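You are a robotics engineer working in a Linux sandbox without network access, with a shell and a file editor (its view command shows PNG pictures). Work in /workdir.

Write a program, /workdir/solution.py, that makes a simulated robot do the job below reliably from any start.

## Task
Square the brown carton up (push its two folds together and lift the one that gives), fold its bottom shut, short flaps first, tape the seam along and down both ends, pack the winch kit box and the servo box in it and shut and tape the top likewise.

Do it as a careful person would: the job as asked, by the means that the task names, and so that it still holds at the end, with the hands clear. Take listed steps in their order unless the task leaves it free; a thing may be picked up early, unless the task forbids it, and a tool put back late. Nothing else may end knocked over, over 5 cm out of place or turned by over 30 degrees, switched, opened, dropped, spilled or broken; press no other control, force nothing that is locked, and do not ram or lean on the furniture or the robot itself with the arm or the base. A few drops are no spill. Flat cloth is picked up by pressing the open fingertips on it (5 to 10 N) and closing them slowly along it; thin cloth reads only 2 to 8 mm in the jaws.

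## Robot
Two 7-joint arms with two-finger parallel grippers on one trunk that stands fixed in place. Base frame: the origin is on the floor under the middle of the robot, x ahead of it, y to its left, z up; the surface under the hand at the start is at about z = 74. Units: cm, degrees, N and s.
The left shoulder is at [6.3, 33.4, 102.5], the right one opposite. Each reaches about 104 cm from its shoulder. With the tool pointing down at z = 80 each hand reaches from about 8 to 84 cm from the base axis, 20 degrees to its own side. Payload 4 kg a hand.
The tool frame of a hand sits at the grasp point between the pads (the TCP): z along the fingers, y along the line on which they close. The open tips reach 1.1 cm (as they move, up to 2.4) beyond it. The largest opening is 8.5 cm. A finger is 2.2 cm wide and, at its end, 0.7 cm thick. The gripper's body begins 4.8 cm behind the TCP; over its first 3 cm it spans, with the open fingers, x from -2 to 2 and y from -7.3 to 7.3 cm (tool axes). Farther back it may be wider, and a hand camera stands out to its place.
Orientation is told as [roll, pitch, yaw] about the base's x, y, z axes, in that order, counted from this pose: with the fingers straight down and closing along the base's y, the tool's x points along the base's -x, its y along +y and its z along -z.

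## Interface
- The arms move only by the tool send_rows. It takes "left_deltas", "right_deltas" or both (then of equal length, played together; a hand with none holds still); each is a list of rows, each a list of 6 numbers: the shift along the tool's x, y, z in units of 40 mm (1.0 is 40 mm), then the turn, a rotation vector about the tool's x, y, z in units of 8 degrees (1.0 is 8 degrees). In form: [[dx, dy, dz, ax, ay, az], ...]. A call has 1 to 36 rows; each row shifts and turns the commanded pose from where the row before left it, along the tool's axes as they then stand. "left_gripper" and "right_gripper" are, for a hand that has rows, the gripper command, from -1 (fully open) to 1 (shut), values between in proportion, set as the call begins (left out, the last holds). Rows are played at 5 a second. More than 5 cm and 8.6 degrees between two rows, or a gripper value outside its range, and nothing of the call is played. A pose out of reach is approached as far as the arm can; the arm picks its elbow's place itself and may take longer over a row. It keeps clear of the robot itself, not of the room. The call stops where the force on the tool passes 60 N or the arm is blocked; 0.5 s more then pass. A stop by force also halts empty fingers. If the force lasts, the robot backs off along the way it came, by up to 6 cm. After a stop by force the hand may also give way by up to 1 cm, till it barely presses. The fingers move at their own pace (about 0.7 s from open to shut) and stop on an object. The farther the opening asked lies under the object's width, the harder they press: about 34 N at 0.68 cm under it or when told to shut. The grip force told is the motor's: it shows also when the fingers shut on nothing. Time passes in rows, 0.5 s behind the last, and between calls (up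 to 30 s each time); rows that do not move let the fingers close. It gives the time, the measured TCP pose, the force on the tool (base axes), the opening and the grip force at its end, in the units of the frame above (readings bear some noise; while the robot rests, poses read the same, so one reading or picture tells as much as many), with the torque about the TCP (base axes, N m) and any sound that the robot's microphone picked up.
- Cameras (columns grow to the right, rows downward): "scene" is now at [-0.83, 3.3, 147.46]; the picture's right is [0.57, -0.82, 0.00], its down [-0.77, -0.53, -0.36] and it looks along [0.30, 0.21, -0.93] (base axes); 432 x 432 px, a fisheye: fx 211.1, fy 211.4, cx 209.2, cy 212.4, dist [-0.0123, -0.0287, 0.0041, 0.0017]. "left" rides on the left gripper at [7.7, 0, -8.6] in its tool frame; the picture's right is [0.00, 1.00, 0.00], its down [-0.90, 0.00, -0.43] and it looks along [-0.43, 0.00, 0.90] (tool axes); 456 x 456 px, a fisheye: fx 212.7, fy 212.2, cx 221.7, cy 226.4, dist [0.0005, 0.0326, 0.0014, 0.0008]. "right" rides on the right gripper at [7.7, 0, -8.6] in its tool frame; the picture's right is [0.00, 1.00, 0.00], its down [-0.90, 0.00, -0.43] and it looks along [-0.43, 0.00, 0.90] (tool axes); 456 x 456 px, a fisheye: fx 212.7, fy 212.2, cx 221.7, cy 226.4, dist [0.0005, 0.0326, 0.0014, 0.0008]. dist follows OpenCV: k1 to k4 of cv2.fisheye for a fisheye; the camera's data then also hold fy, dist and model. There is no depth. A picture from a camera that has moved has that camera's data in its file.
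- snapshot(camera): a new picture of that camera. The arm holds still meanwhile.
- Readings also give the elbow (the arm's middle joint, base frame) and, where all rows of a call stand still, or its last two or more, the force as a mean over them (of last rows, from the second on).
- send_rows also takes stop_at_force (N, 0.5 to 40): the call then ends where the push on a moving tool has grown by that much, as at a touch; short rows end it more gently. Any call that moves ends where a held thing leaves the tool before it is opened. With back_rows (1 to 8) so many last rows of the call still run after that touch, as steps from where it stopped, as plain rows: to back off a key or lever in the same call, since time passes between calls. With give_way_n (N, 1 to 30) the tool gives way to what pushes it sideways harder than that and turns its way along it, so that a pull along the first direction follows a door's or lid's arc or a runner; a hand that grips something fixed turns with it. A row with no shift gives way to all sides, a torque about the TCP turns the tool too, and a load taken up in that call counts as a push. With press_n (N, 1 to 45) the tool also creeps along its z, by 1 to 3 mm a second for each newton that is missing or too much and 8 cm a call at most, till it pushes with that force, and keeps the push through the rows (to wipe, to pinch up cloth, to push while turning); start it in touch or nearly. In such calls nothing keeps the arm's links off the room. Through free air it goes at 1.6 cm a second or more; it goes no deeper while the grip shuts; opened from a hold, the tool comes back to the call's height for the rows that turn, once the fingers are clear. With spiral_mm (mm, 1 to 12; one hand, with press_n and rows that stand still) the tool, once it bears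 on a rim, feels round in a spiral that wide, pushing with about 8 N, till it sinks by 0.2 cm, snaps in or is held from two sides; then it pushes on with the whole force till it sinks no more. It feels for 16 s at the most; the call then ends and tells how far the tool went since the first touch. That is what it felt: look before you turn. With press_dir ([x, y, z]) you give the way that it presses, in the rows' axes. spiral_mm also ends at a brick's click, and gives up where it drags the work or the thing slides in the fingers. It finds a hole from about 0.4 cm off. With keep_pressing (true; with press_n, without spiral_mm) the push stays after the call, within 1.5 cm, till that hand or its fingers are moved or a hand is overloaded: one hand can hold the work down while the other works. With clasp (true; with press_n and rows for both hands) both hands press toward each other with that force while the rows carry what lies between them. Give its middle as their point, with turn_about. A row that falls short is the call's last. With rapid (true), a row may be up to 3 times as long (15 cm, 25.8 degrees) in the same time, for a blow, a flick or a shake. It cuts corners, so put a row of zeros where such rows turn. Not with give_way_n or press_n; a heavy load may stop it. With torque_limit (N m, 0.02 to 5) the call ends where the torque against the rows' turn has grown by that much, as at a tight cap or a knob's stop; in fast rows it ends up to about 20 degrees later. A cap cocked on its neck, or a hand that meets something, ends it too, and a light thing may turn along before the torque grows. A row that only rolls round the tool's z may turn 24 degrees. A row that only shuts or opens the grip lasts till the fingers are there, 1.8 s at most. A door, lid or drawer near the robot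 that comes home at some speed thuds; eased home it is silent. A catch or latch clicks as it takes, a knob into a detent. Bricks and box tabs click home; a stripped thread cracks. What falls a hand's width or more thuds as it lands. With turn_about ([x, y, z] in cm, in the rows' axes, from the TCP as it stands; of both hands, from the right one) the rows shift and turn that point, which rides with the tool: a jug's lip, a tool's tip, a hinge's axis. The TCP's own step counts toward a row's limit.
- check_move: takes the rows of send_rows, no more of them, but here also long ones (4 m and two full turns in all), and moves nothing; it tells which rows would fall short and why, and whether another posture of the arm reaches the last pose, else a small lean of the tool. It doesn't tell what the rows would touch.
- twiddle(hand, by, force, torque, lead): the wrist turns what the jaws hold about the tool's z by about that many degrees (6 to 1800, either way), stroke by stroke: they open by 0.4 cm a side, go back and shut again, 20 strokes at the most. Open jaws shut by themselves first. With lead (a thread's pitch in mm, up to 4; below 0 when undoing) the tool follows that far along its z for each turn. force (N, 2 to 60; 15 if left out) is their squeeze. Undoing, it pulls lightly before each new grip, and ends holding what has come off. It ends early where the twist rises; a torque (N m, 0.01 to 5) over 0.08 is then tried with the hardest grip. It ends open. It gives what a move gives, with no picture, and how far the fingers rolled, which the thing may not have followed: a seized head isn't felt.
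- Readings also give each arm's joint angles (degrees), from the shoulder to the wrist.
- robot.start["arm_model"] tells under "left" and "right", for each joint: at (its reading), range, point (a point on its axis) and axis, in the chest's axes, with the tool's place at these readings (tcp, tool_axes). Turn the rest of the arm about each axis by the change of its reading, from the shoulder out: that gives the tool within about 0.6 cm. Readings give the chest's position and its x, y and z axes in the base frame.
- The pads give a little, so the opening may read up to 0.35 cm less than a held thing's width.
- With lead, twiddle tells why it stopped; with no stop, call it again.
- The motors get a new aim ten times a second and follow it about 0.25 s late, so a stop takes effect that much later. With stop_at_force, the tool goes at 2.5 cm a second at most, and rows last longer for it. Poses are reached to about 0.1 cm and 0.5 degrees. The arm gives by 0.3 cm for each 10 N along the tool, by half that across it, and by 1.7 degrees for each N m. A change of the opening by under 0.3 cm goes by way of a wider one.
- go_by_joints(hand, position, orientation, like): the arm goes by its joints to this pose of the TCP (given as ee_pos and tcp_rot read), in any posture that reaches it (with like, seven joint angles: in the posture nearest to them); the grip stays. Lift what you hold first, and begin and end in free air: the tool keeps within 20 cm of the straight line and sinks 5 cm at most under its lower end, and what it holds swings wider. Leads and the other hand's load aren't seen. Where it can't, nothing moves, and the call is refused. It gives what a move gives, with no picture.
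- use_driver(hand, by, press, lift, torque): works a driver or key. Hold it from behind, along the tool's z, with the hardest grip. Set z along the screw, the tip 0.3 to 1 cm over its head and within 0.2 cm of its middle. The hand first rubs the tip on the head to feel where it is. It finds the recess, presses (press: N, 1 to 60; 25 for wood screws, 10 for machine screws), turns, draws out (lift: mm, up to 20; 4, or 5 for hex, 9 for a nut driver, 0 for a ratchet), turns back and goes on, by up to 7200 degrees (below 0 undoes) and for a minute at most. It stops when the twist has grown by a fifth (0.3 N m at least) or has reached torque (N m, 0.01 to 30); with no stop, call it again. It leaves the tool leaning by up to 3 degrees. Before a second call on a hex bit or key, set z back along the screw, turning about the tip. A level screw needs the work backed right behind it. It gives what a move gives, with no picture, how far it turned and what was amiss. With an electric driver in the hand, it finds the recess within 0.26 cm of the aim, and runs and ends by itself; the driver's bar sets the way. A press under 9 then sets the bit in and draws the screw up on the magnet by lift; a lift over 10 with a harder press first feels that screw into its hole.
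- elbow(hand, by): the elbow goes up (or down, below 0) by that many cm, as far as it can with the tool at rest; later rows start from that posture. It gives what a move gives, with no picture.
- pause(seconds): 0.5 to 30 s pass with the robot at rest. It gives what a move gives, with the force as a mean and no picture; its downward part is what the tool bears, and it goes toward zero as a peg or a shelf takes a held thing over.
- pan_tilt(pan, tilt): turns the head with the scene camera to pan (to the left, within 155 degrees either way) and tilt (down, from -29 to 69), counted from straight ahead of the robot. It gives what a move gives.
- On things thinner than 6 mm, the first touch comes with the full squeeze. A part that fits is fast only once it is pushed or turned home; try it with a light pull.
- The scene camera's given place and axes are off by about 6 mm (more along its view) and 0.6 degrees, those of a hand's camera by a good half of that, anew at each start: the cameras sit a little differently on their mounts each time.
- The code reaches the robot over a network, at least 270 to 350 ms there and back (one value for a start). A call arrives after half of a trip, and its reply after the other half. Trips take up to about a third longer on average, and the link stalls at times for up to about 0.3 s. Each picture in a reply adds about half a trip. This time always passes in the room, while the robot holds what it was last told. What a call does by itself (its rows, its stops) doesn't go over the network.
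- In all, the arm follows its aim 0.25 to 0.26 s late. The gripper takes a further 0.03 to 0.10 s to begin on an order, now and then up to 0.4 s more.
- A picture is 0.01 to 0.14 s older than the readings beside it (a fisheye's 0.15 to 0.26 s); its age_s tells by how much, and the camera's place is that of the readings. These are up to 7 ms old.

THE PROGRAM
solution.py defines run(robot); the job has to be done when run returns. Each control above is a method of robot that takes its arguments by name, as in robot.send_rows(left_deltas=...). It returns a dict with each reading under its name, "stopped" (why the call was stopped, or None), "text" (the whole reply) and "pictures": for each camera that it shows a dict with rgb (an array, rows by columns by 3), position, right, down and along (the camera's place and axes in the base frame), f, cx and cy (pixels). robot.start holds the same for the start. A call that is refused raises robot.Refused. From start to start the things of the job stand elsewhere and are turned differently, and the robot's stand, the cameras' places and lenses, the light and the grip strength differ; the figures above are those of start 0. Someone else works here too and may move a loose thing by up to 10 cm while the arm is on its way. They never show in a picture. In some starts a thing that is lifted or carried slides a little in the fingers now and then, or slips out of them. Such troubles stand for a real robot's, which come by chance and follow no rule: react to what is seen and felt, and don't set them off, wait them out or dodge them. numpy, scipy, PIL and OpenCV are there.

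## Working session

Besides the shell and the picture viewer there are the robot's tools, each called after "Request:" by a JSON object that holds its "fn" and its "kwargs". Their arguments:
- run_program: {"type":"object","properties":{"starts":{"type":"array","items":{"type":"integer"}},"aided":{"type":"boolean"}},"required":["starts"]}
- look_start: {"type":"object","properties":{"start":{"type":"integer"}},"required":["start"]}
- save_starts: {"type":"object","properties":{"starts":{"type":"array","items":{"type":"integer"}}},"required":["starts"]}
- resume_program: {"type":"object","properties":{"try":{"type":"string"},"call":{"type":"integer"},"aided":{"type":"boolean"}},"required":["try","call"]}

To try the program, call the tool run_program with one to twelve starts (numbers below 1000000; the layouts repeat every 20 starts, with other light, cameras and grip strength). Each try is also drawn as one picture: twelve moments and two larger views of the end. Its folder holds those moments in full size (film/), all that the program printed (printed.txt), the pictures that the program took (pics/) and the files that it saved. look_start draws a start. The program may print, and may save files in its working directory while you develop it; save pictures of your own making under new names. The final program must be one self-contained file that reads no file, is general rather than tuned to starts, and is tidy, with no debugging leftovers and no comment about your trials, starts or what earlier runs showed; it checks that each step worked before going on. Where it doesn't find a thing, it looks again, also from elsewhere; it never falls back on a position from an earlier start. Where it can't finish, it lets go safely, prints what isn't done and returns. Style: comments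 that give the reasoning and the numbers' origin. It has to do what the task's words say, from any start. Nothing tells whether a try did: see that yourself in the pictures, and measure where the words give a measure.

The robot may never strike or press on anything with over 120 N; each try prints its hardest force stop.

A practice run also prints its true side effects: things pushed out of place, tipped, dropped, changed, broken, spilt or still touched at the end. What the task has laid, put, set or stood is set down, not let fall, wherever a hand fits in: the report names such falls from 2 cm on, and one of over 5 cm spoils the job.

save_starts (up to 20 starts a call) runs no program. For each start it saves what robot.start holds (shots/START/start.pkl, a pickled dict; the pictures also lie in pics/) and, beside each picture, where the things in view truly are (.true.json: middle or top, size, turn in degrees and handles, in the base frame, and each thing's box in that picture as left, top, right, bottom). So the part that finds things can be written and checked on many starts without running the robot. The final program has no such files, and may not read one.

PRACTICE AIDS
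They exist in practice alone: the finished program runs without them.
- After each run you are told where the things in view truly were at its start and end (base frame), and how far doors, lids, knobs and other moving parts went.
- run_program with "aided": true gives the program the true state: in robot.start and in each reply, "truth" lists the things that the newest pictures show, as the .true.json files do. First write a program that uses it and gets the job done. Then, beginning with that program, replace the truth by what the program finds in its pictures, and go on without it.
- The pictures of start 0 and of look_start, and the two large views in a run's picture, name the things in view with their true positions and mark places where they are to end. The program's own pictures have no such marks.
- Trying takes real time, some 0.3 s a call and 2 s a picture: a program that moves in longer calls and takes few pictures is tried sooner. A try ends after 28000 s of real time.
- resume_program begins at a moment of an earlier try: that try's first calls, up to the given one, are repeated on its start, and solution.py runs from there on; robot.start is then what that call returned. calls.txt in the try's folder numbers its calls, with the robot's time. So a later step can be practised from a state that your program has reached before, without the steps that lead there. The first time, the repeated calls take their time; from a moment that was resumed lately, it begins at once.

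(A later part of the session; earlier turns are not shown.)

View /workdir/tmp/all_right.png

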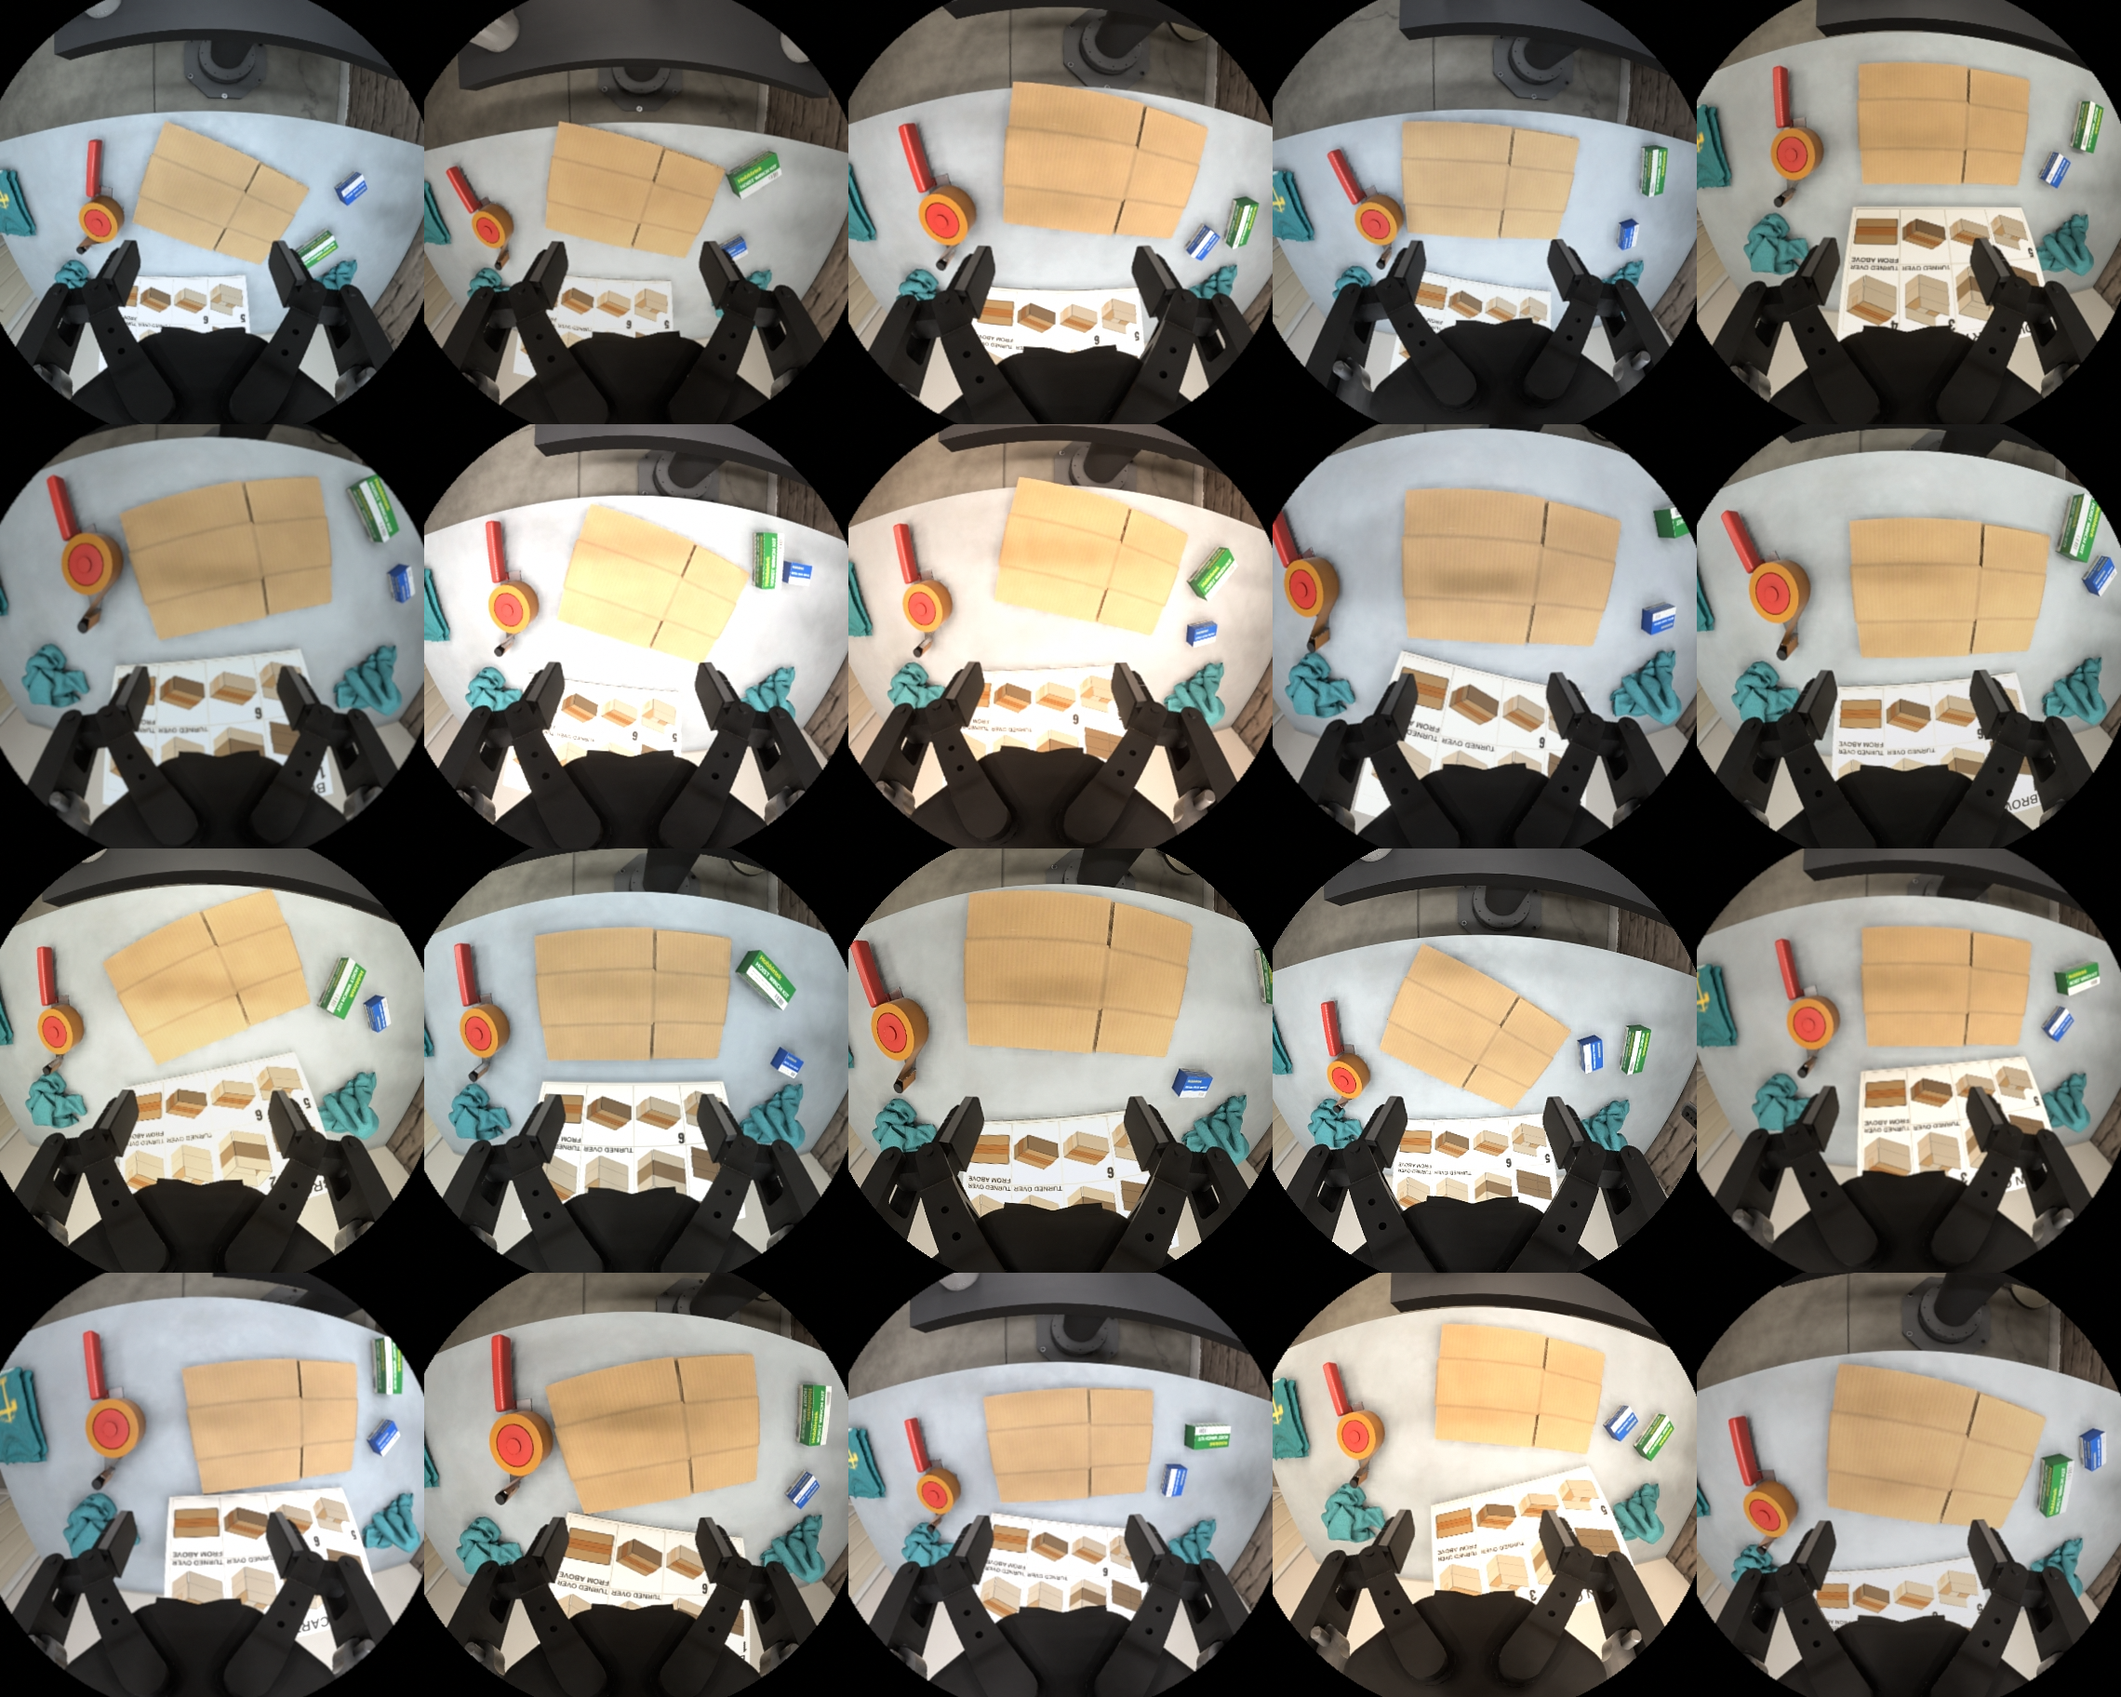

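View /workdir/tmp/a.png

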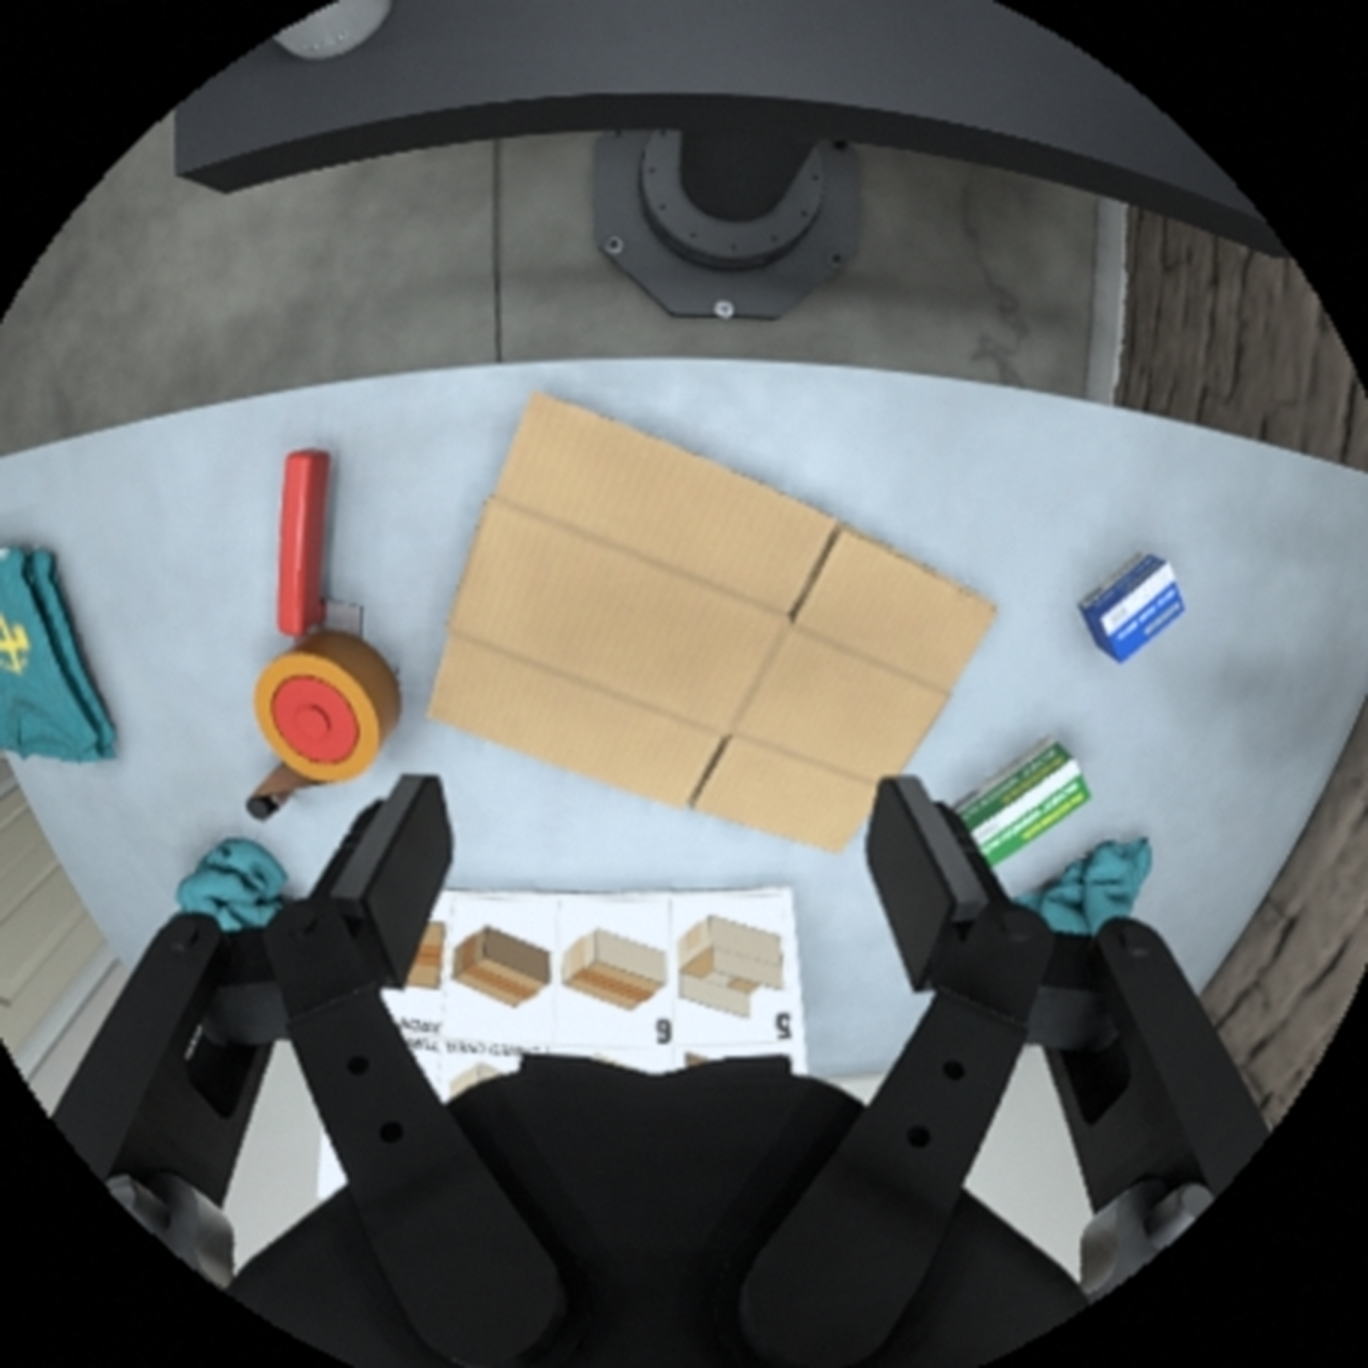

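```bash
cd /workdir; mkdir -p dev; cat > dev/base.py <<'E'
import math, time, json, pickle
import numpy as np
import cv2
from scipy.spatial.transform import Rotation as Rot, Slerp
from PIL import Image
np.set_printoptions(precision=2, suppress=True, linewidth=160)
R0 = np.diag([-1.0, 1.0, -1.0])
def V(*a): return np.array(a, float)
def unit(v): v=np.asarray(v,float); return v/np.linalg.norm(v)
def rot(axis, deg): return Rot.from_rotvec(unit(axis)*math.radians(deg)).as_matrix()
X,Y,Z=np.eye(3)
def frame(z, y=None, x=None):
    z=unit(z)
    if y is not None:
        y=unit(np.asarray(y,float)-z*np.dot(y,z)); x=np.cross(y,z)
    else:
        x=unit(np.asarray(x,float)-z*np.dot(x,z)); y=np.cross(z,x)
    return np.column_stack([x,y,z])
def rpy2R(r): return Rot.from_euler('xyz', r, degrees=True).as_matrix()@R0
def R2rpy(R): return Rot.from_matrix(R@R0).as_euler('xyz', degrees=True)
class Bot:
    def __init__(s, robot):
        s.r=robot; s.last=robot.start; s.cmd={}
        for h in ('left','right'): s.cmd[h]=s.pose(h)
        s.n=0
    def pose(s,h): return np.array(s.last[h+'_ee_pos'],float), rpy2R(s.last[h+'_tcp_rot'])
    def force(s,h): return np.array(s.last[h+'_wrist_force'],float)
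    def gap(s,h): return s.last[h+'_finger_gap']
    def call(s,name,**k):
        r=getattr(s.r,name)(**k)
        if 'left_ee_pos' in r: s.last=r
        return r
    def rows(s,h,path):
        p,R=s.cmd[h]; out=[]
        for q,Q in path:
            out.append(list(R.T@(q-p)/4)+list(Rot.from_matrix(R.T@Q).as_rotvec(degrees=True)/8))
            p,R=q,Q
        return [[float(x) for x in r] for r in out]
    def play(s,paths,grip={},**k):
        n=max(len(p) for p in paths.values())
        paths={h:list(p)+[p[-1]]*(n-len(p)) for h,p in paths.items()}
        for i in range(0,n,36):
            a={h+'_deltas':s.rows(h,p[i:i+36]) for h,p in paths.items()}
            a.update({h+'_gripper':g for h,g in grip.items()})
            r=s.call('send_rows',**a,**k)
            for h,p in paths.items():
                s.cmd[h]=p[i:i+36][-1]
                if r['stopped'] or 'press_n' in k or 'give_way_n' in k: s.cmd[h]=s.pose(h)
            if r['stopped']: print('STOP',r['stopped']); break
        return r
    def line(s,h,*wps,step=4.0,turn=8.0,start=None):
        p,R=start or s.cmd[h]; path=[]
        for q,Q in wps:
            q=p if q is None else np.asarray(q,float); Q=R if Q is None else Q
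            rv=Rot.from_matrix(R.T@Q).as_rotvec()
            n=max(1,math.ceil(np.linalg.norm(q-p)/step),math.ceil(math.degrees(np.linalg.norm(rv))/turn))
            for i in range(1,n+1):
                path.append((p+(q-p)*i/n, R@Rot.from_rotvec(rv*i/n).as_matrix()))
            p,R=q,Q
        return path
    def move(s,h,p=None,R=None,grip=None,step=4.0,turn=8.0,**k):
        return s.play({h:s.line(h,(p,R),step=step,turn=turn)},{} if grip is None else {h:grip},**k)
    def grip(s,h,g,n=1): return s.play({h:[s.cmd[h]]*n},{h:g})
    def joints(s,h,p,R,like=None):
        k=dict(hand=h,position=[float(x) for x in p],orientation=[float(x) for x in R2rpy(R)])
        if like is not None: k['like']=[float(x) for x in like]
        r=s.call('go_by_joints',**k); s.cmd[h]=s.pose(h); return r
    def snap(s,cam,name=None):
        r=s.r.snapshot(camera=cam); pic=r['pictures'][cam]
        if name:
            Image.fromarray(pic['rgb']).save(name+'.png'); pickle.dump(pic,open(name+'.pkl','wb'))
        if 'truth' in r: s.truth=r['truth']
        return pic
    def show(s,tag=''):
        l=s.last
        print(f"[{tag}] t={l['time_s']}")
        for h in ('left','right'):
            print('   ',h,l[h+'_ee_pos'],l[h+'_tcp_rot'],'err',s.pose(h)[0]-s.cmd[h][0],'F',l[h+'_wrist_force'],'T',l[h+'_ft_torque'],'gap',l[h+'_finger_gap'],l[h+'_grip_force'],'q',l[h+'_joint angles'])
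def look_R(d, up=Z):
    """tool rotation so that the camera looks along d with picture-up = up"""
    d=unit(d); dn=-unit(up-d*np.dot(up,d)); rt=np.cross(dn,d)
    C=np.column_stack([rt,dn,d]); Ct=np.column_stack([[0,1,0],[-.902,0,-.4317],[-.4317,0,.902]])
    U,_,Wt=np.linalg.svd(C@Ct.T); return U@Wt
CAM=V(7.7,0,-8.6)
def look_pose(c,t,up=Z):
    R=look_R(np.asarray(t,float)-c,up); return np.asarray(c,float)-R@CAM,R
def things(tr):
    if isinstance(tr,dict): tr=tr['things']
    return {t['name']:t for t in tr}
E
cat > dev/e1.py <<'E'
def run(robot):
    b=Bot(robot)
    print(type(robot.start['truth']), [a for a in dir(robot) if not a.startswith('_')])
    T=things(robot.start['truth']); print(T.keys())
    r=b.call('pan_tilt',pan=-14,tilt=45); print(r['text']); print(r.keys(), r.get('pictures',{}).keys())
    b.snap('scene','s0')
    # leaflet at 67.5,-18.5
    R=rot(Y,-30)@R0
    r=b.move('right',V(50,-18,98),R); b.show(); print(r['text']); print(r.get('pictures',{}).keys())
    b.snap('right','l0')
    b.move('right',V(52,-28,100),R); b.snap('right','l1')
    b.move('right',V(52,-8,100),R); b.snap('right','l2')
    b.move('right',V(52,-18,92),R); b.snap('right','l3')
    # gun at 40.5,-51.5
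    b.move('right',V(48,-51,92),R0); b.snap('right','g0'); b.show()
    b.move('right',V(54,-51,86),R0); b.snap('right','g1')
    b.move('right',V(42,-51,86),R0); b.snap('right','g2')
    b.move('right',V(46,-40,84),rot(X,-35)@R0); b.snap('right','g3'); b.show()
    b.move('right',V(54,-42,82),rot(X,-45)@R0); b.snap('right','g4'); b.show()
    b.move('right',V(54,-42,92),R0)
    b.move('right',V(46,-62,92),R0)
    b.move('right',V(46,-62,84),rot(X,35)@R0); b.snap('right','g5'); b.show()
    b.move('right',V(46,-62,94),R0)
    b.move('right',V(60,-51,88),rot(Y,25)@R0); b.snap('right','g6'); b.show()
E
cat > mk.sh <<'E'
#!/bin/bash
cat dev/base.py "$@" > solution.py && python3 -c "import ast;ast.parse(open('solution.py').read())"
E
chmod +x mk.sh; ./mk.sh dev/e1.py
```

```text
(no output)
```

Request:
{"fn": "run_program", "kwargs": {"starts": [4], "aided": true}}

```text
start 4: the program ran to its end; ended at 38 s after 27 calls; force stops 0; side effects: none; picture: runs/002_start4/film.png
truly, at the start (base frame, cm): brown carton middle [39.5, -11.0, 74.2], turned -90.0 degrees; winch kit box middle [34.7, 18.0, 76.2], turned -5.0 degrees; brown carton inside top [35.0, -11.0, 81.8], turned -90.0 degrees; servo box middle [46.9, 9.5, 75.8], turned -21.0 degrees; brown carton back top flap middle [48.4, -26.0, 75.1], turned to 0.0 degrees (shut 90.0, open 0.0); teal club t-shirt middle [70.1, 23.2, 77.8]; brown carton back wall middle [39.5, -26.0, 75.1], turned to 178.0 degrees (shut 90.0, open 0.0); carton leaflet middle [67.5, -18.5, 87.3], turned -90.0 degrees; brown carton left top flap middle [48.0, -7.5, 74.8], turned to 0.0 degrees (shut 90.0, open 0.0); brown carton back bottom flap middle [30.6, -26.0, 75.1], turned to 0.0 degrees (shut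 90.0, open 0.0); brown carton front top flap middle [48.4, -11.0, 74.2], turned to 0.0 degrees (shut 90.0, open 0.0); brown carton left wall middle [39.5, -7.5, 74.8], turned to 2.0 degrees (shut 90.0, open 0.0); red tape gun middle [40.5, -51.5, 76.9], turned 0.0 degrees; brown carton front bottom flap middle [30.6, -11.0, 74.2], turned to 0.0 degrees (shut 90.0, open 0.0); brown carton left bottom flap middle [31.0, -7.5, 74.8], turned to 0.0 degrees (shut 90.0, open 0.0)
truly, at the end (base frame, cm): brown carton middle [39.5, -11.0, 74.2], turned -90.0 degrees; winch kit box middle [34.7, 18.0, 76.2], turned -5.0 degrees; brown carton inside top [35.0, -11.0, 81.8], turned -90.0 degrees; servo box middle [46.9, 9.5, 75.8], turned -21.0 degrees; red tape gun middle [40.5, -51.5, 76.9], turned 0.0 degrees; teal club t-shirt middle [70.4, -65.6, 77.5]; brown carton right top flap middle [48.0, -29.5, 74.4], turned to -0.0 degrees (shut 90.0, open 0.0); brown carton back top flap middle [48.4, -26.0, 75.1], turned to 0.0 degrees (shut 90.0, open 0.0); teal club t-shirt middle [70.1, 23.2, 77.8]; brown carton right wall middle [39.5, -29.5, 74.4], turned to 2.0 degrees (shut 90.0, open 0.0); carton leaflet middle [67.5, -18.5, 87.3], turned -90.0 degrees; brown carton back wall middle [39.5, -26.0, 75.1], turned to 178.0 degrees (shut 90.0, open 0.0); brown carton left top flap middle [48.0, -7.5, 74.8], turned to 0.0 degrees (shut 90.0, open 0.0); brown carton left wall middle [39.5, -7.5, 74.8], turned to 2.0 degrees (shut 90.0, open 0.0); brown carton front top flap middle [48.4, -11.0, 74.2], turned to 0.0 degrees (shut 90.0, open 0.0); brown carton right bottom flap middle [31.0, -29.5, 74.4], turned to -0.0 degrees (shut 90.0, open 0.0)
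truly, parts that move: brown carton back top flap turns from 90 (shut) to 0 (open) degrees: 0 at the start, 0 to 0 on the way, 0 at the end; brown carton back wall turns from 90 (shut) to 0 (open) degrees: 178 at the start, 178 to 178 on the way, 178 at the end; brown carton left top flap turns from 90 (shut) to 0 (open) degrees: 0 at the start, 0 to 0 on the way, 0 at the end; brown carton back bottom flap turns from 90 (shut) to 0 (open) degrees: 0 at the start, 0 to 0 on the way, 0 at the end; brown carton front top flap turns from 90 (shut) to 0 (open) degrees: 0 at the start, 0 to 0 on the way, 0 at the end; brown carton left wall turns from 90 (shut) to 0 (open) degrees: 2 at the start, 2 to 2 on the way, 2 at the end; brown carton front bottom flap turns from 90 (shut) to 0 (open) degrees: 0 at the start, 0 to 0 on the way, 0 at the end; brown carton left bottom flap turns from 90 (shut) to 0 (open) degrees: 0 at the start, 0 to 0 on the way, 0 at the end
t_force: [0.3, -0.2, -0.2]
left_ft_torque: [0.02, 0.02, 0.02]
left_finger_gap: 8.52
left_grip_force: 0.0
left_joint angles: [0.3, 34.5, -42.7, 70.8, 22.8, 83.0, 139.4]
left_elbow: [29.48, 33.37, 137.39]
right_ee_pos: [49.93, -18.05, 98.13]
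right_tcp_rot: [-0.2, -29.8, 0.1]
right_wrist_force: [0.3, 1.0, 1.2]
right_ft_torque: [-0.03, 0.0, -0.03]
right_finger_gap: 8.51
right_grip_force: 0.0
right_joint angles: [-24.0, 22.2, -66.7, 115.8, 59.4, 45.0, 102.8]
right_elbow: [19.74, -40.06, 141.84]
right joints allow a turn about the tool's z of: [360.0, -80.0]
chest position: [0.0, -0.01, 102.48]
chest axes: [[1.0, 0.0, 0.0], [0.0, 1.0, 0.0], [0.0, 0.0, 1.0]]
head pan, tilt: [-14.0, 44.9]
dict_keys([])
[] t=14.8
    left [52.79, 12.81, 102.9] [0.0, 0.0, 0.0] err [-0.01 -0.01  0.02] F [-0.3, 0.4, 0.2] T [-0.01, 0.02, -0.02] gap 8.52 0.0 q [0.3, 34.4, -42.8, 70.8, 22.8, 83.0, 139.4]
    right [47.93, -51.11, 91.95] [0.5, -0.3, 0.2] err [-0.07 -0.11 -0.05] F [0.0, 0.6, 0.9] T [-0.04, 0.0, -0.02] gap 8.51 0.1 q [-63.3, 48.2, -72.4, 94.1, 47.2, 73.8, 162.4]
[] t=22.8
    left [52.8, 12.85, 102.87] [0.0, 0.0, 0.1] err [ 0.    0.03 -0.01] F [1.4, 0.3, 0.0] T [-0.01, 0.03, 0.03] gap 8.52 0.0 q [0.3, 34.5, -42.7, 70.8, 22.8, 83.0, 139.4]
    right [46.24, -39.86, 83.98] [-35.1, 0.0, -0.1] err [ 0.24  0.14 -0.02] F [0.4, 1.6, 0.1] T [-0.14, 0.0, 0.01] gap 8.51 0.2 q [-16.6, 48.7, -49.1, 110.3, 67.6, 78.6, 110.3]
[] t=25.7
    left [52.8, 12.8, 102.88] [0.0, 0.0, 0.0] err [ 0.   -0.02  0.  ] F [-0.2, 0.2, 0.0] T [-0.01, -0.01, -0.02] gap 8.52 0.1 q [0.3, 34.5, -42.8, 70.8, 22.8, 83.0, 139.4]
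    right [54.07, -42.07, 81.98] [-45.2, -0.2, 0.0] err [ 0.07 -0.07 -0.02] F [0.1, -1.2, -0.1] T [0.0, 0.0, -0.01] gap 8.51 0.1 q [-8.6, 57.8, -40.0, 95.2, 73.8, 85.6, 114.9]
[] t=32.6
    left [52.79, 12.81, 102.9] [0.0, 0.0, 0.0] err [-0.01 -0.01  0.02] F [0.0, -0.3, 0.7] T [-0.02, 0.0, -0.02] gap 8.52 0.1 q [0.3, 34.4, -42.7, 70.8, 22.8, 83.0, 139.4]
    right [45.93, -61.76, 84.14] [34.8, -0.2, -0.4] err [-0.07  0.24  0.14] F [-0.8, 0.5, -0.7] T [-0.03, 0.0, 0.01] gap 8.51 0.0 q [-70.7, 100.1, -123.5, 66.0, 75.9, 117.5, 175.2]
[] t=37.3
    left [52.79, 12.81, 102.89] [0.0, 0.0, 0.1] err [-0.01 -0.01  0.01] F [0.0, 0.6, -0.1] T [-0.01, -0.01, -0.02] gap 8.52 0.0 q [0.3, 34.5, -42.7, 70.8, 22.8, 83.0, 139.4]
    right [59.47, -51.5, 88.09] [0.0, 24.1, -0.1] err [-0.53 -0.5   0.09] F [0.3, 0.2, -0.9] T [0.02, -0.02, -0.02] gap 8.51 0.1 q [-29.4, 75.1, -73.7, 34.4, 66.6, 117.4, 175.9]
```

```bash
cd /workdir; ls runs/002_start4 runs/002_start4/*/; head -c 2500 runs/002_start4/printed.txt; cat runs/002_start4/calls.txt | head -8 | cut -c1-200
cat > mont.py <<'E'
import sys
from PIL import Image
out=sys.argv[1]; sc=float(sys.argv[2]); cols=int(sys.argv[3]); fs=sys.argv[4:]
ims=[Image.open(f).convert('RGB') for f in fs]
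w=int(max(i.width for i in ims)*sc); h=int(max(i.height for i in ims)*sc)
W=Image.new('RGB',(w*cols,h*((len(ims)+cols-1)//cols)))
for k,i in enumerate(ims): W.paste(i.resize((int(i.width*sc),int(i.height*sc)),Image.LANCZOS),((k%cols)*w,(k//cols)*h))
W.save(out)
E
cd runs/002_start4; python3 -c "
from PIL import Image
import glob
W=Image.new('RGB',(1824,1824))
for k in range(4):
    f=glob.glob(f'**/l{k}.png',recursive=True)[0]
    W.paste(Image.open(f).rotate(180).resize((912,912),Image.LANCZOS),((k%2)*912,(k//2)*912))
W.save('/workdir/tmp/a.png')"
```

```text
runs/002_start4:
calls.txt
film
film.png
g0.pkl
g0.png
g1.pkl
g1.png
g2.pkl
g2.png
g3.pkl
g3.png
g4.pkl
g4.png
g5.pkl
g5.png
g6.pkl
g6.png
l0.pkl
l0.png
l1.pkl
l1.png
l2.pkl
l2.png
l3.pkl
l3.png
pics
printed.txt
s0.pkl
s0.png
solution.py

runs/002_start4/film/:
00_0s.png
01_2s.png
02_2s.png
03_9s.png
04_15s.png
05_15s.png
06_20s.png
07_20s.png
08_26s.png
09_33s.png
10_33s.png
11_38s.png

runs/002_start4/pics/:
000_left.json
000_left.png
000_right.json
000_right.png
000_scene.json
000_scene.png
002_scene.json
002_scene.png
004_right.json
004_right.png
006_right.json
006_right.png
009_right.json
009_right.png
011_right.json
011_right.png
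014_right.json
014_right.png
016_right.json
016_right.png
019_right.json
019_right.png
021_right.json
021_right.png
024_right.json
024_right.png
029_right.json
029_right.png
032_right.json
032_right.png
<class 'list'> ['Refused', 'start']
dict_keys(['brown carton', 'winch kit box', 'brown carton inside', 'servo box', 'brown carton back top flap', 'teal club t-shirt', 'brown carton back wall', 'carton leaflet', 'brown carton left top flap', 'brown carton back bottom flap', 'brown carton front top flap', 'brown carton left wall', 'red tape gun', 'brown carton front bottom flap', 'brown carton left bottom flap'])
time_s: 1.5
left_ee_pos: [52.8, 12.82, 102.88]
left_tcp_rot: [0.0, 0.0, 0.0]
left_wrist_force: [1.2, 0.3, 0.5]
left_ft_torque: [0.0, -0.01, 0.02]
left_finger_gap: 8.52
left_grip_force: 0.1
left_joint angles: [0.3, 34.5, -42.8, 70.8, 22.8, 83.0, 139.4]
left_elbow: [29.48, 33.37, 137.39]
right_ee_pos: [46.72, -27.8, 106.94]
right_tcp_rot: [0.0, 0.0, 0.0]
right_wrist_force: [0.7, 0.2, 0.3]
right_ft_torque: [0.05, 0.0, -0.01]
right_finger_gap: 8.51
right_grip_force: 0.2
right_joint angles: [-39.4, 32.8, -79.3, 84.6, 32.2, 88.8, 141.3]
right_elbow: [22.62, -47.84, 138.26]
chest position: [0.0, -0.01, 102.48]
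chest axes: [[1.0, 0.0, 0.0], [0.0, 1.0, 0.0], [0.0, 0.0, 1.0]]
head pan, tilt: [-14.0, 45.0]
dict_keys(['stopped', 'text', 'time_s', 'left_ee_pos', 'left_tcp_rot', 'left_wrist_force', 'left_ft_torque', 'left_finger_gap', 'left_grip_force', 'left_joint angles', 'left_elbow', 'right_ee_pos', 'right_tcp_rot', 'right_wrist_force', 'right_ft_torque', 'right_finger_gap', 'right_grip_force', 'right_joint angles', 'right_elbow', 'chest position', 'chest axes', 'head pan, tilt', 'truth', 'pictures']) dict_keys([])
[] t=4.1
    left [52.8, 12.81, 102.87] [0.0, 0.0, 0.0] err [ 0.   -0.01 -0.01] F [0.3, -0.2, -0.2] T [0.02, 0.02, 0.02] gap 8.52 0.0 q [0.3, 34.5, -42.7, 70.8, 22.8, 83.0, 139.4]
    right [49.93, -18.05, 98.13] [-0.2, -29.8, 0.1] err [-0.07 -0.05  0.13] F [0.3, 1.0, 1.2] T [-0.03, 0.0, -0.03] gap 8.51 0.0 q [-24.0, 22.2, -66.7, 115.8, 59.4, 45.0, 102.8]
time_s: 4.1
left_ee_pos: [52.8, 12.81, 102.87]
left_tcp_rot: [0.0, 0.0, 0.0]
left_wrist_force: [0.3, -0.2, -0.2]
left_ft_torque: [0.02, 0.02, 0.02]
left_finger_gap: 8.52
left_grip_force: 0.0
left_joint angles: [0.3, 34.5, -42.7, 70.8, 22.8, 83.0, 139.4]
left_elbow: [29.48, 33.37, 137.39]
right_ee_pos: [49.93, -18.05, 98.13]
right_tcp_rot: [-0.2, -29.8, 0.1]
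right_wrist_force: [0.3, 1.0, 1.2]
right_ft_torque: [-0.03, 0.0, -0.03]
right_finger_gap: 8.51
right_grip_force: 0.0
right_joint angles: [-24.0, 22.2, -66.7, 115.8, 59.4, 45.0, 102.8]
right_elbow: [19.74, -40.06, 141.84]
right joints allow a tu1 1.5 s pan_tilt
2 2.0 s snapshot
3 4.1 s send_rows
4 4.5 s snapshot
5 6.3 s send_rows
6 6.6 s snapshot
7 8.9 s send_rows
8 9.4 s snapshot
```

View /workdir/tmp/a.png

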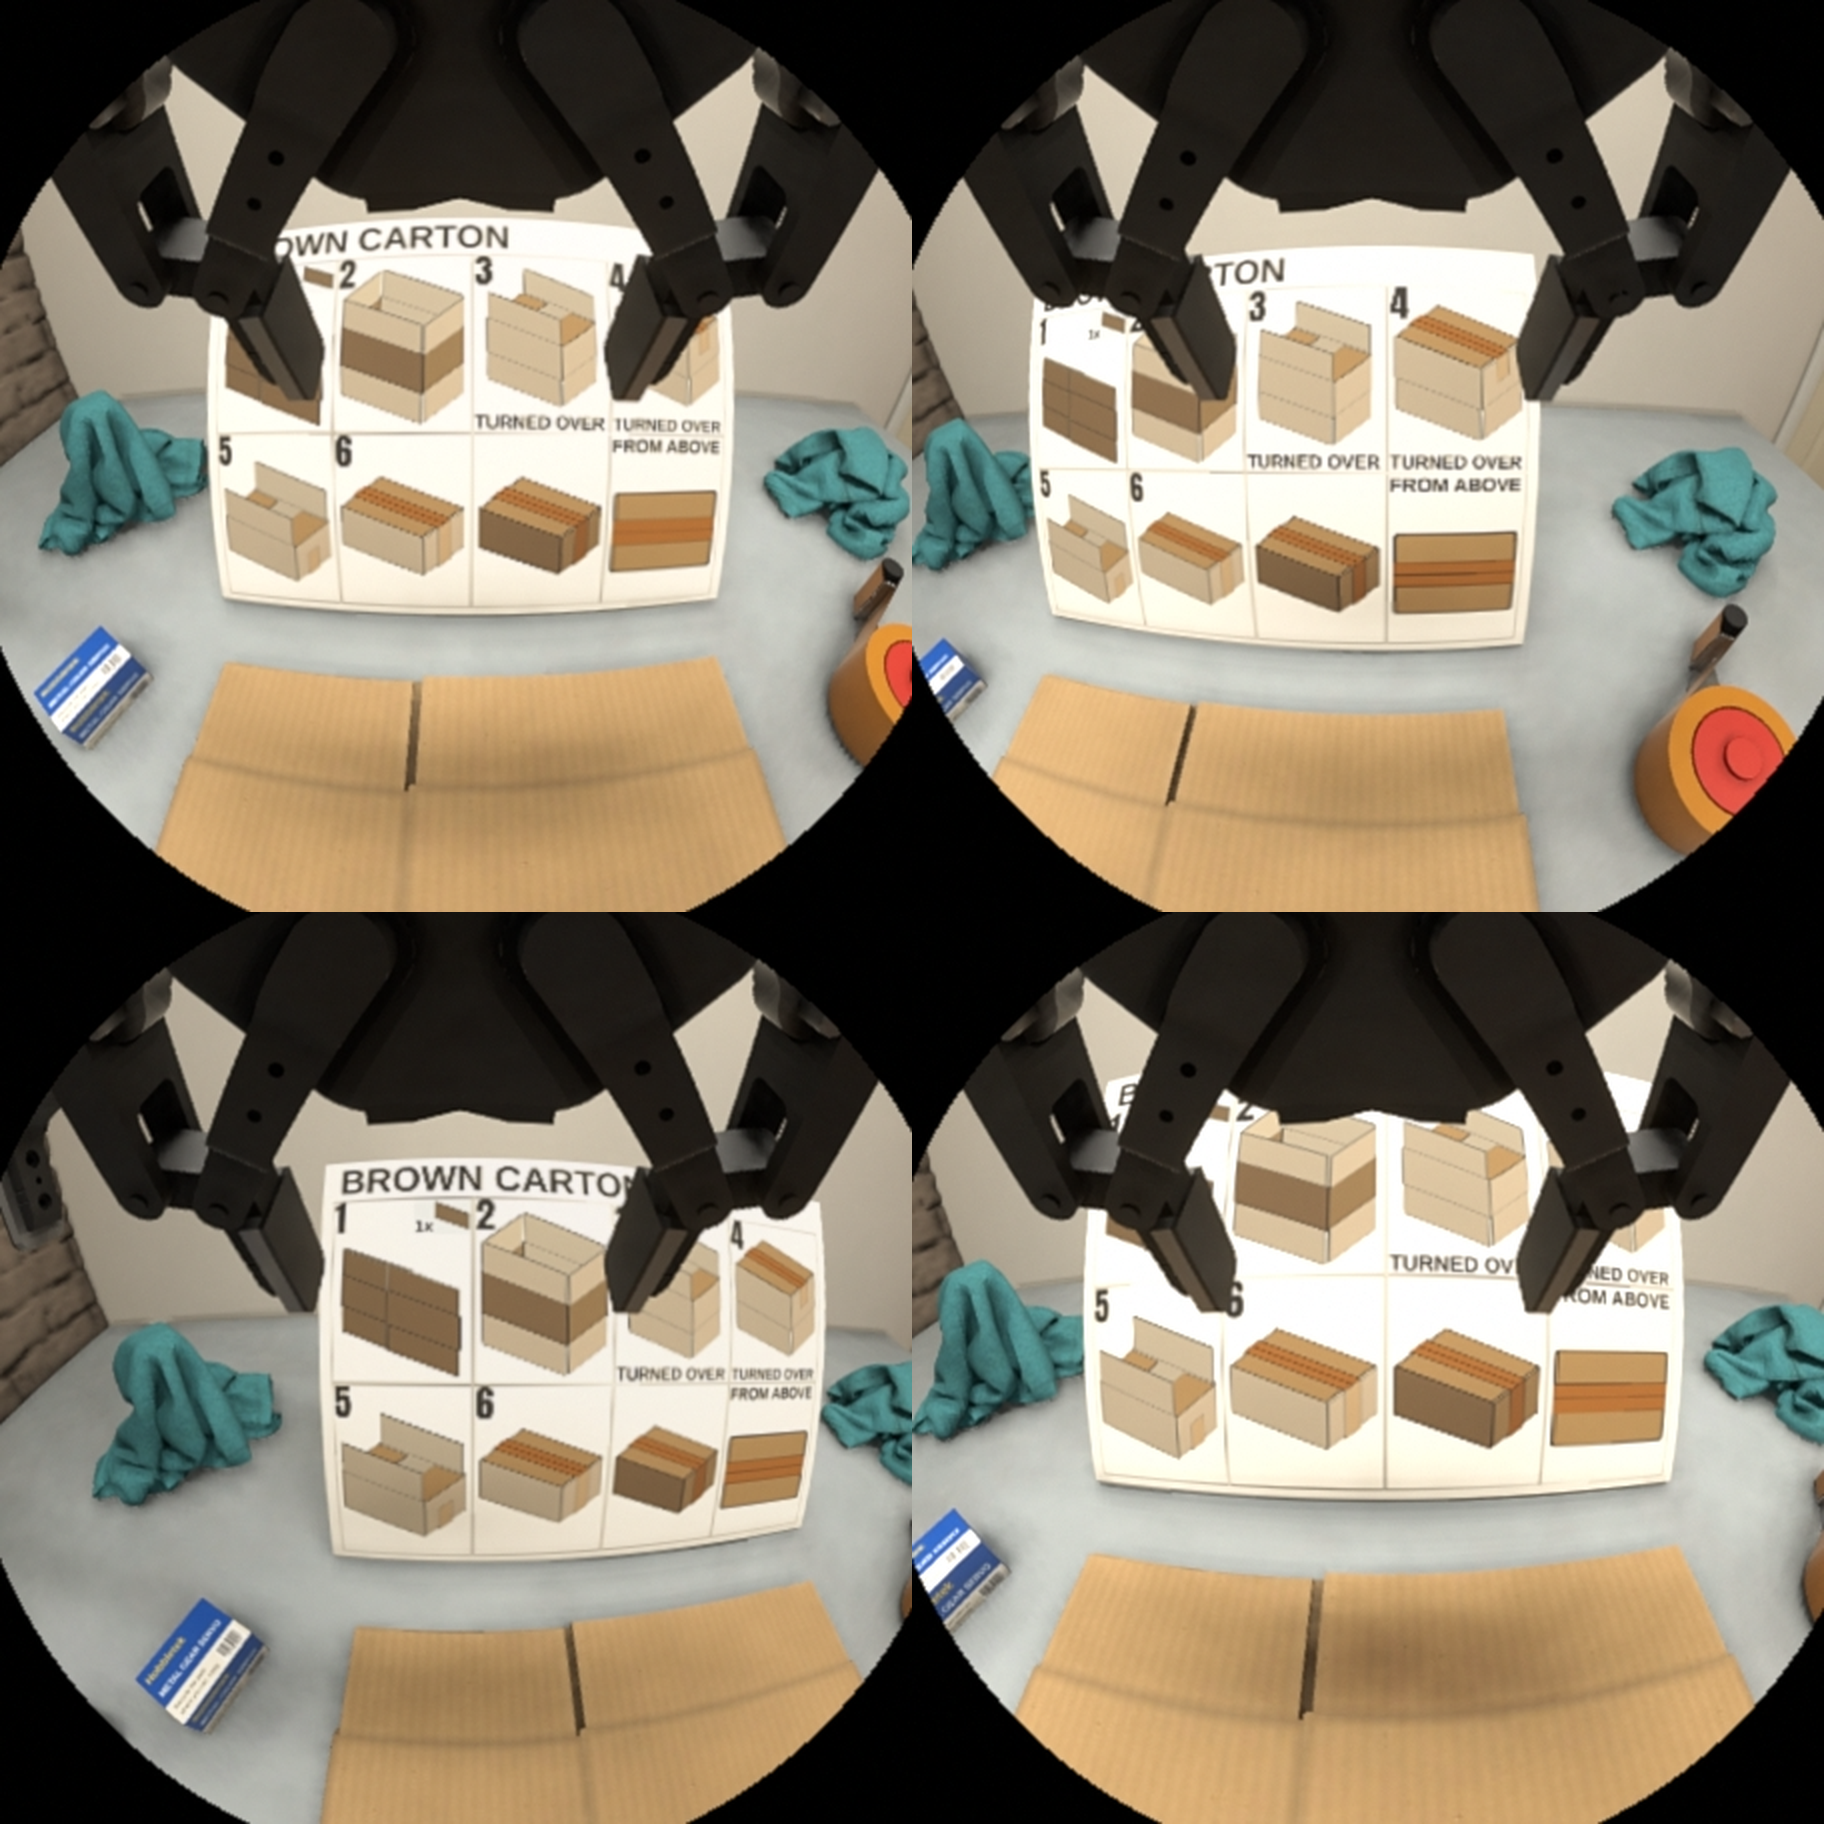

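View /workdir/runs/002_start4/film.png

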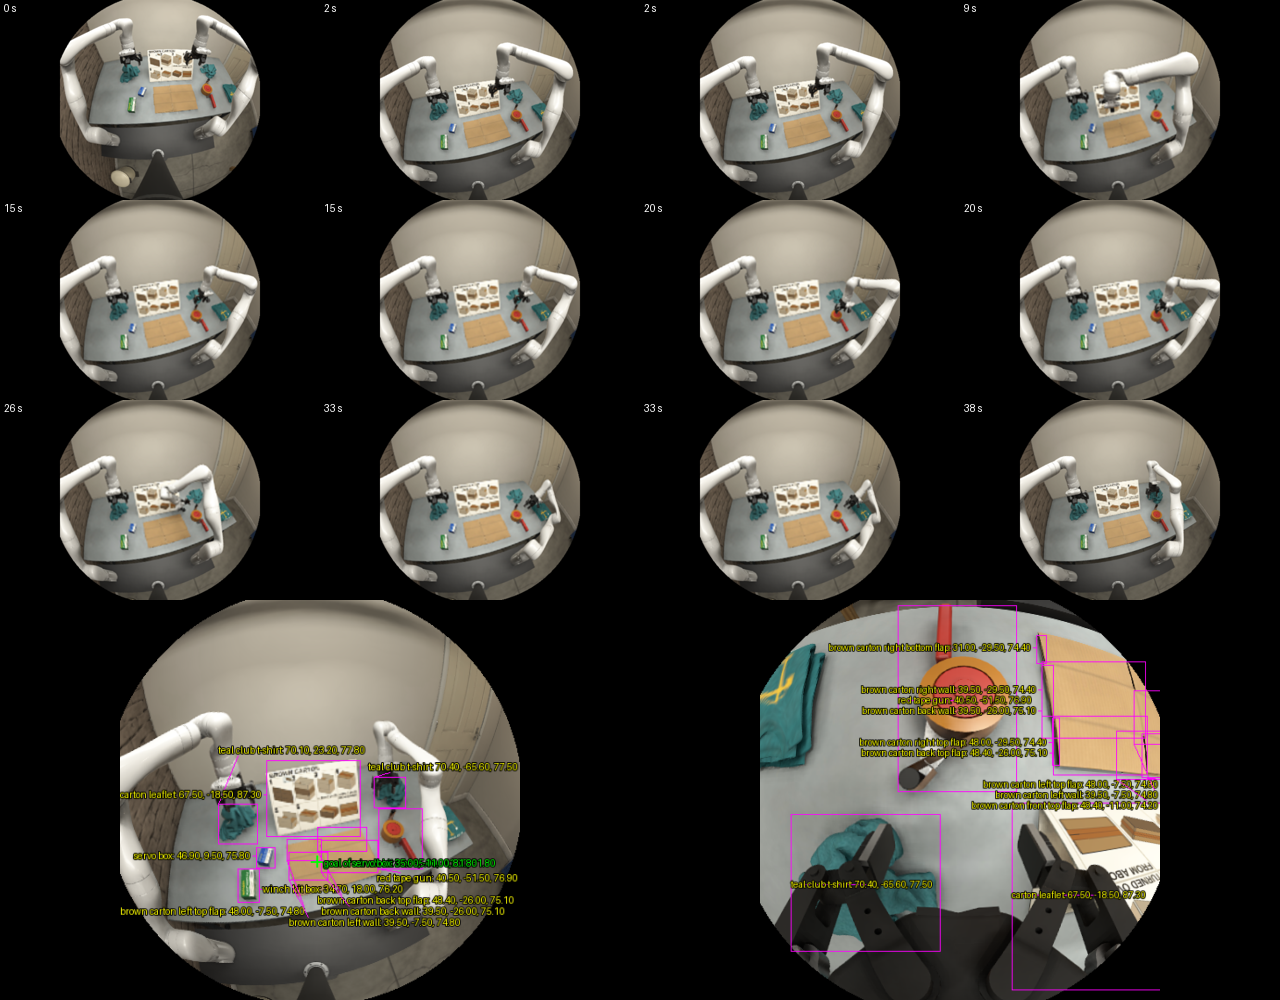

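```bash
cd /workdir; python3 mont.py tmp/a.png 1.5 3 runs/002_start4/g{0,1,2,3,4,5}.png;  python3 mont.py tmp/b.png 2.5 1 runs/002_start4/g6.png
```

```text
(no output)
```

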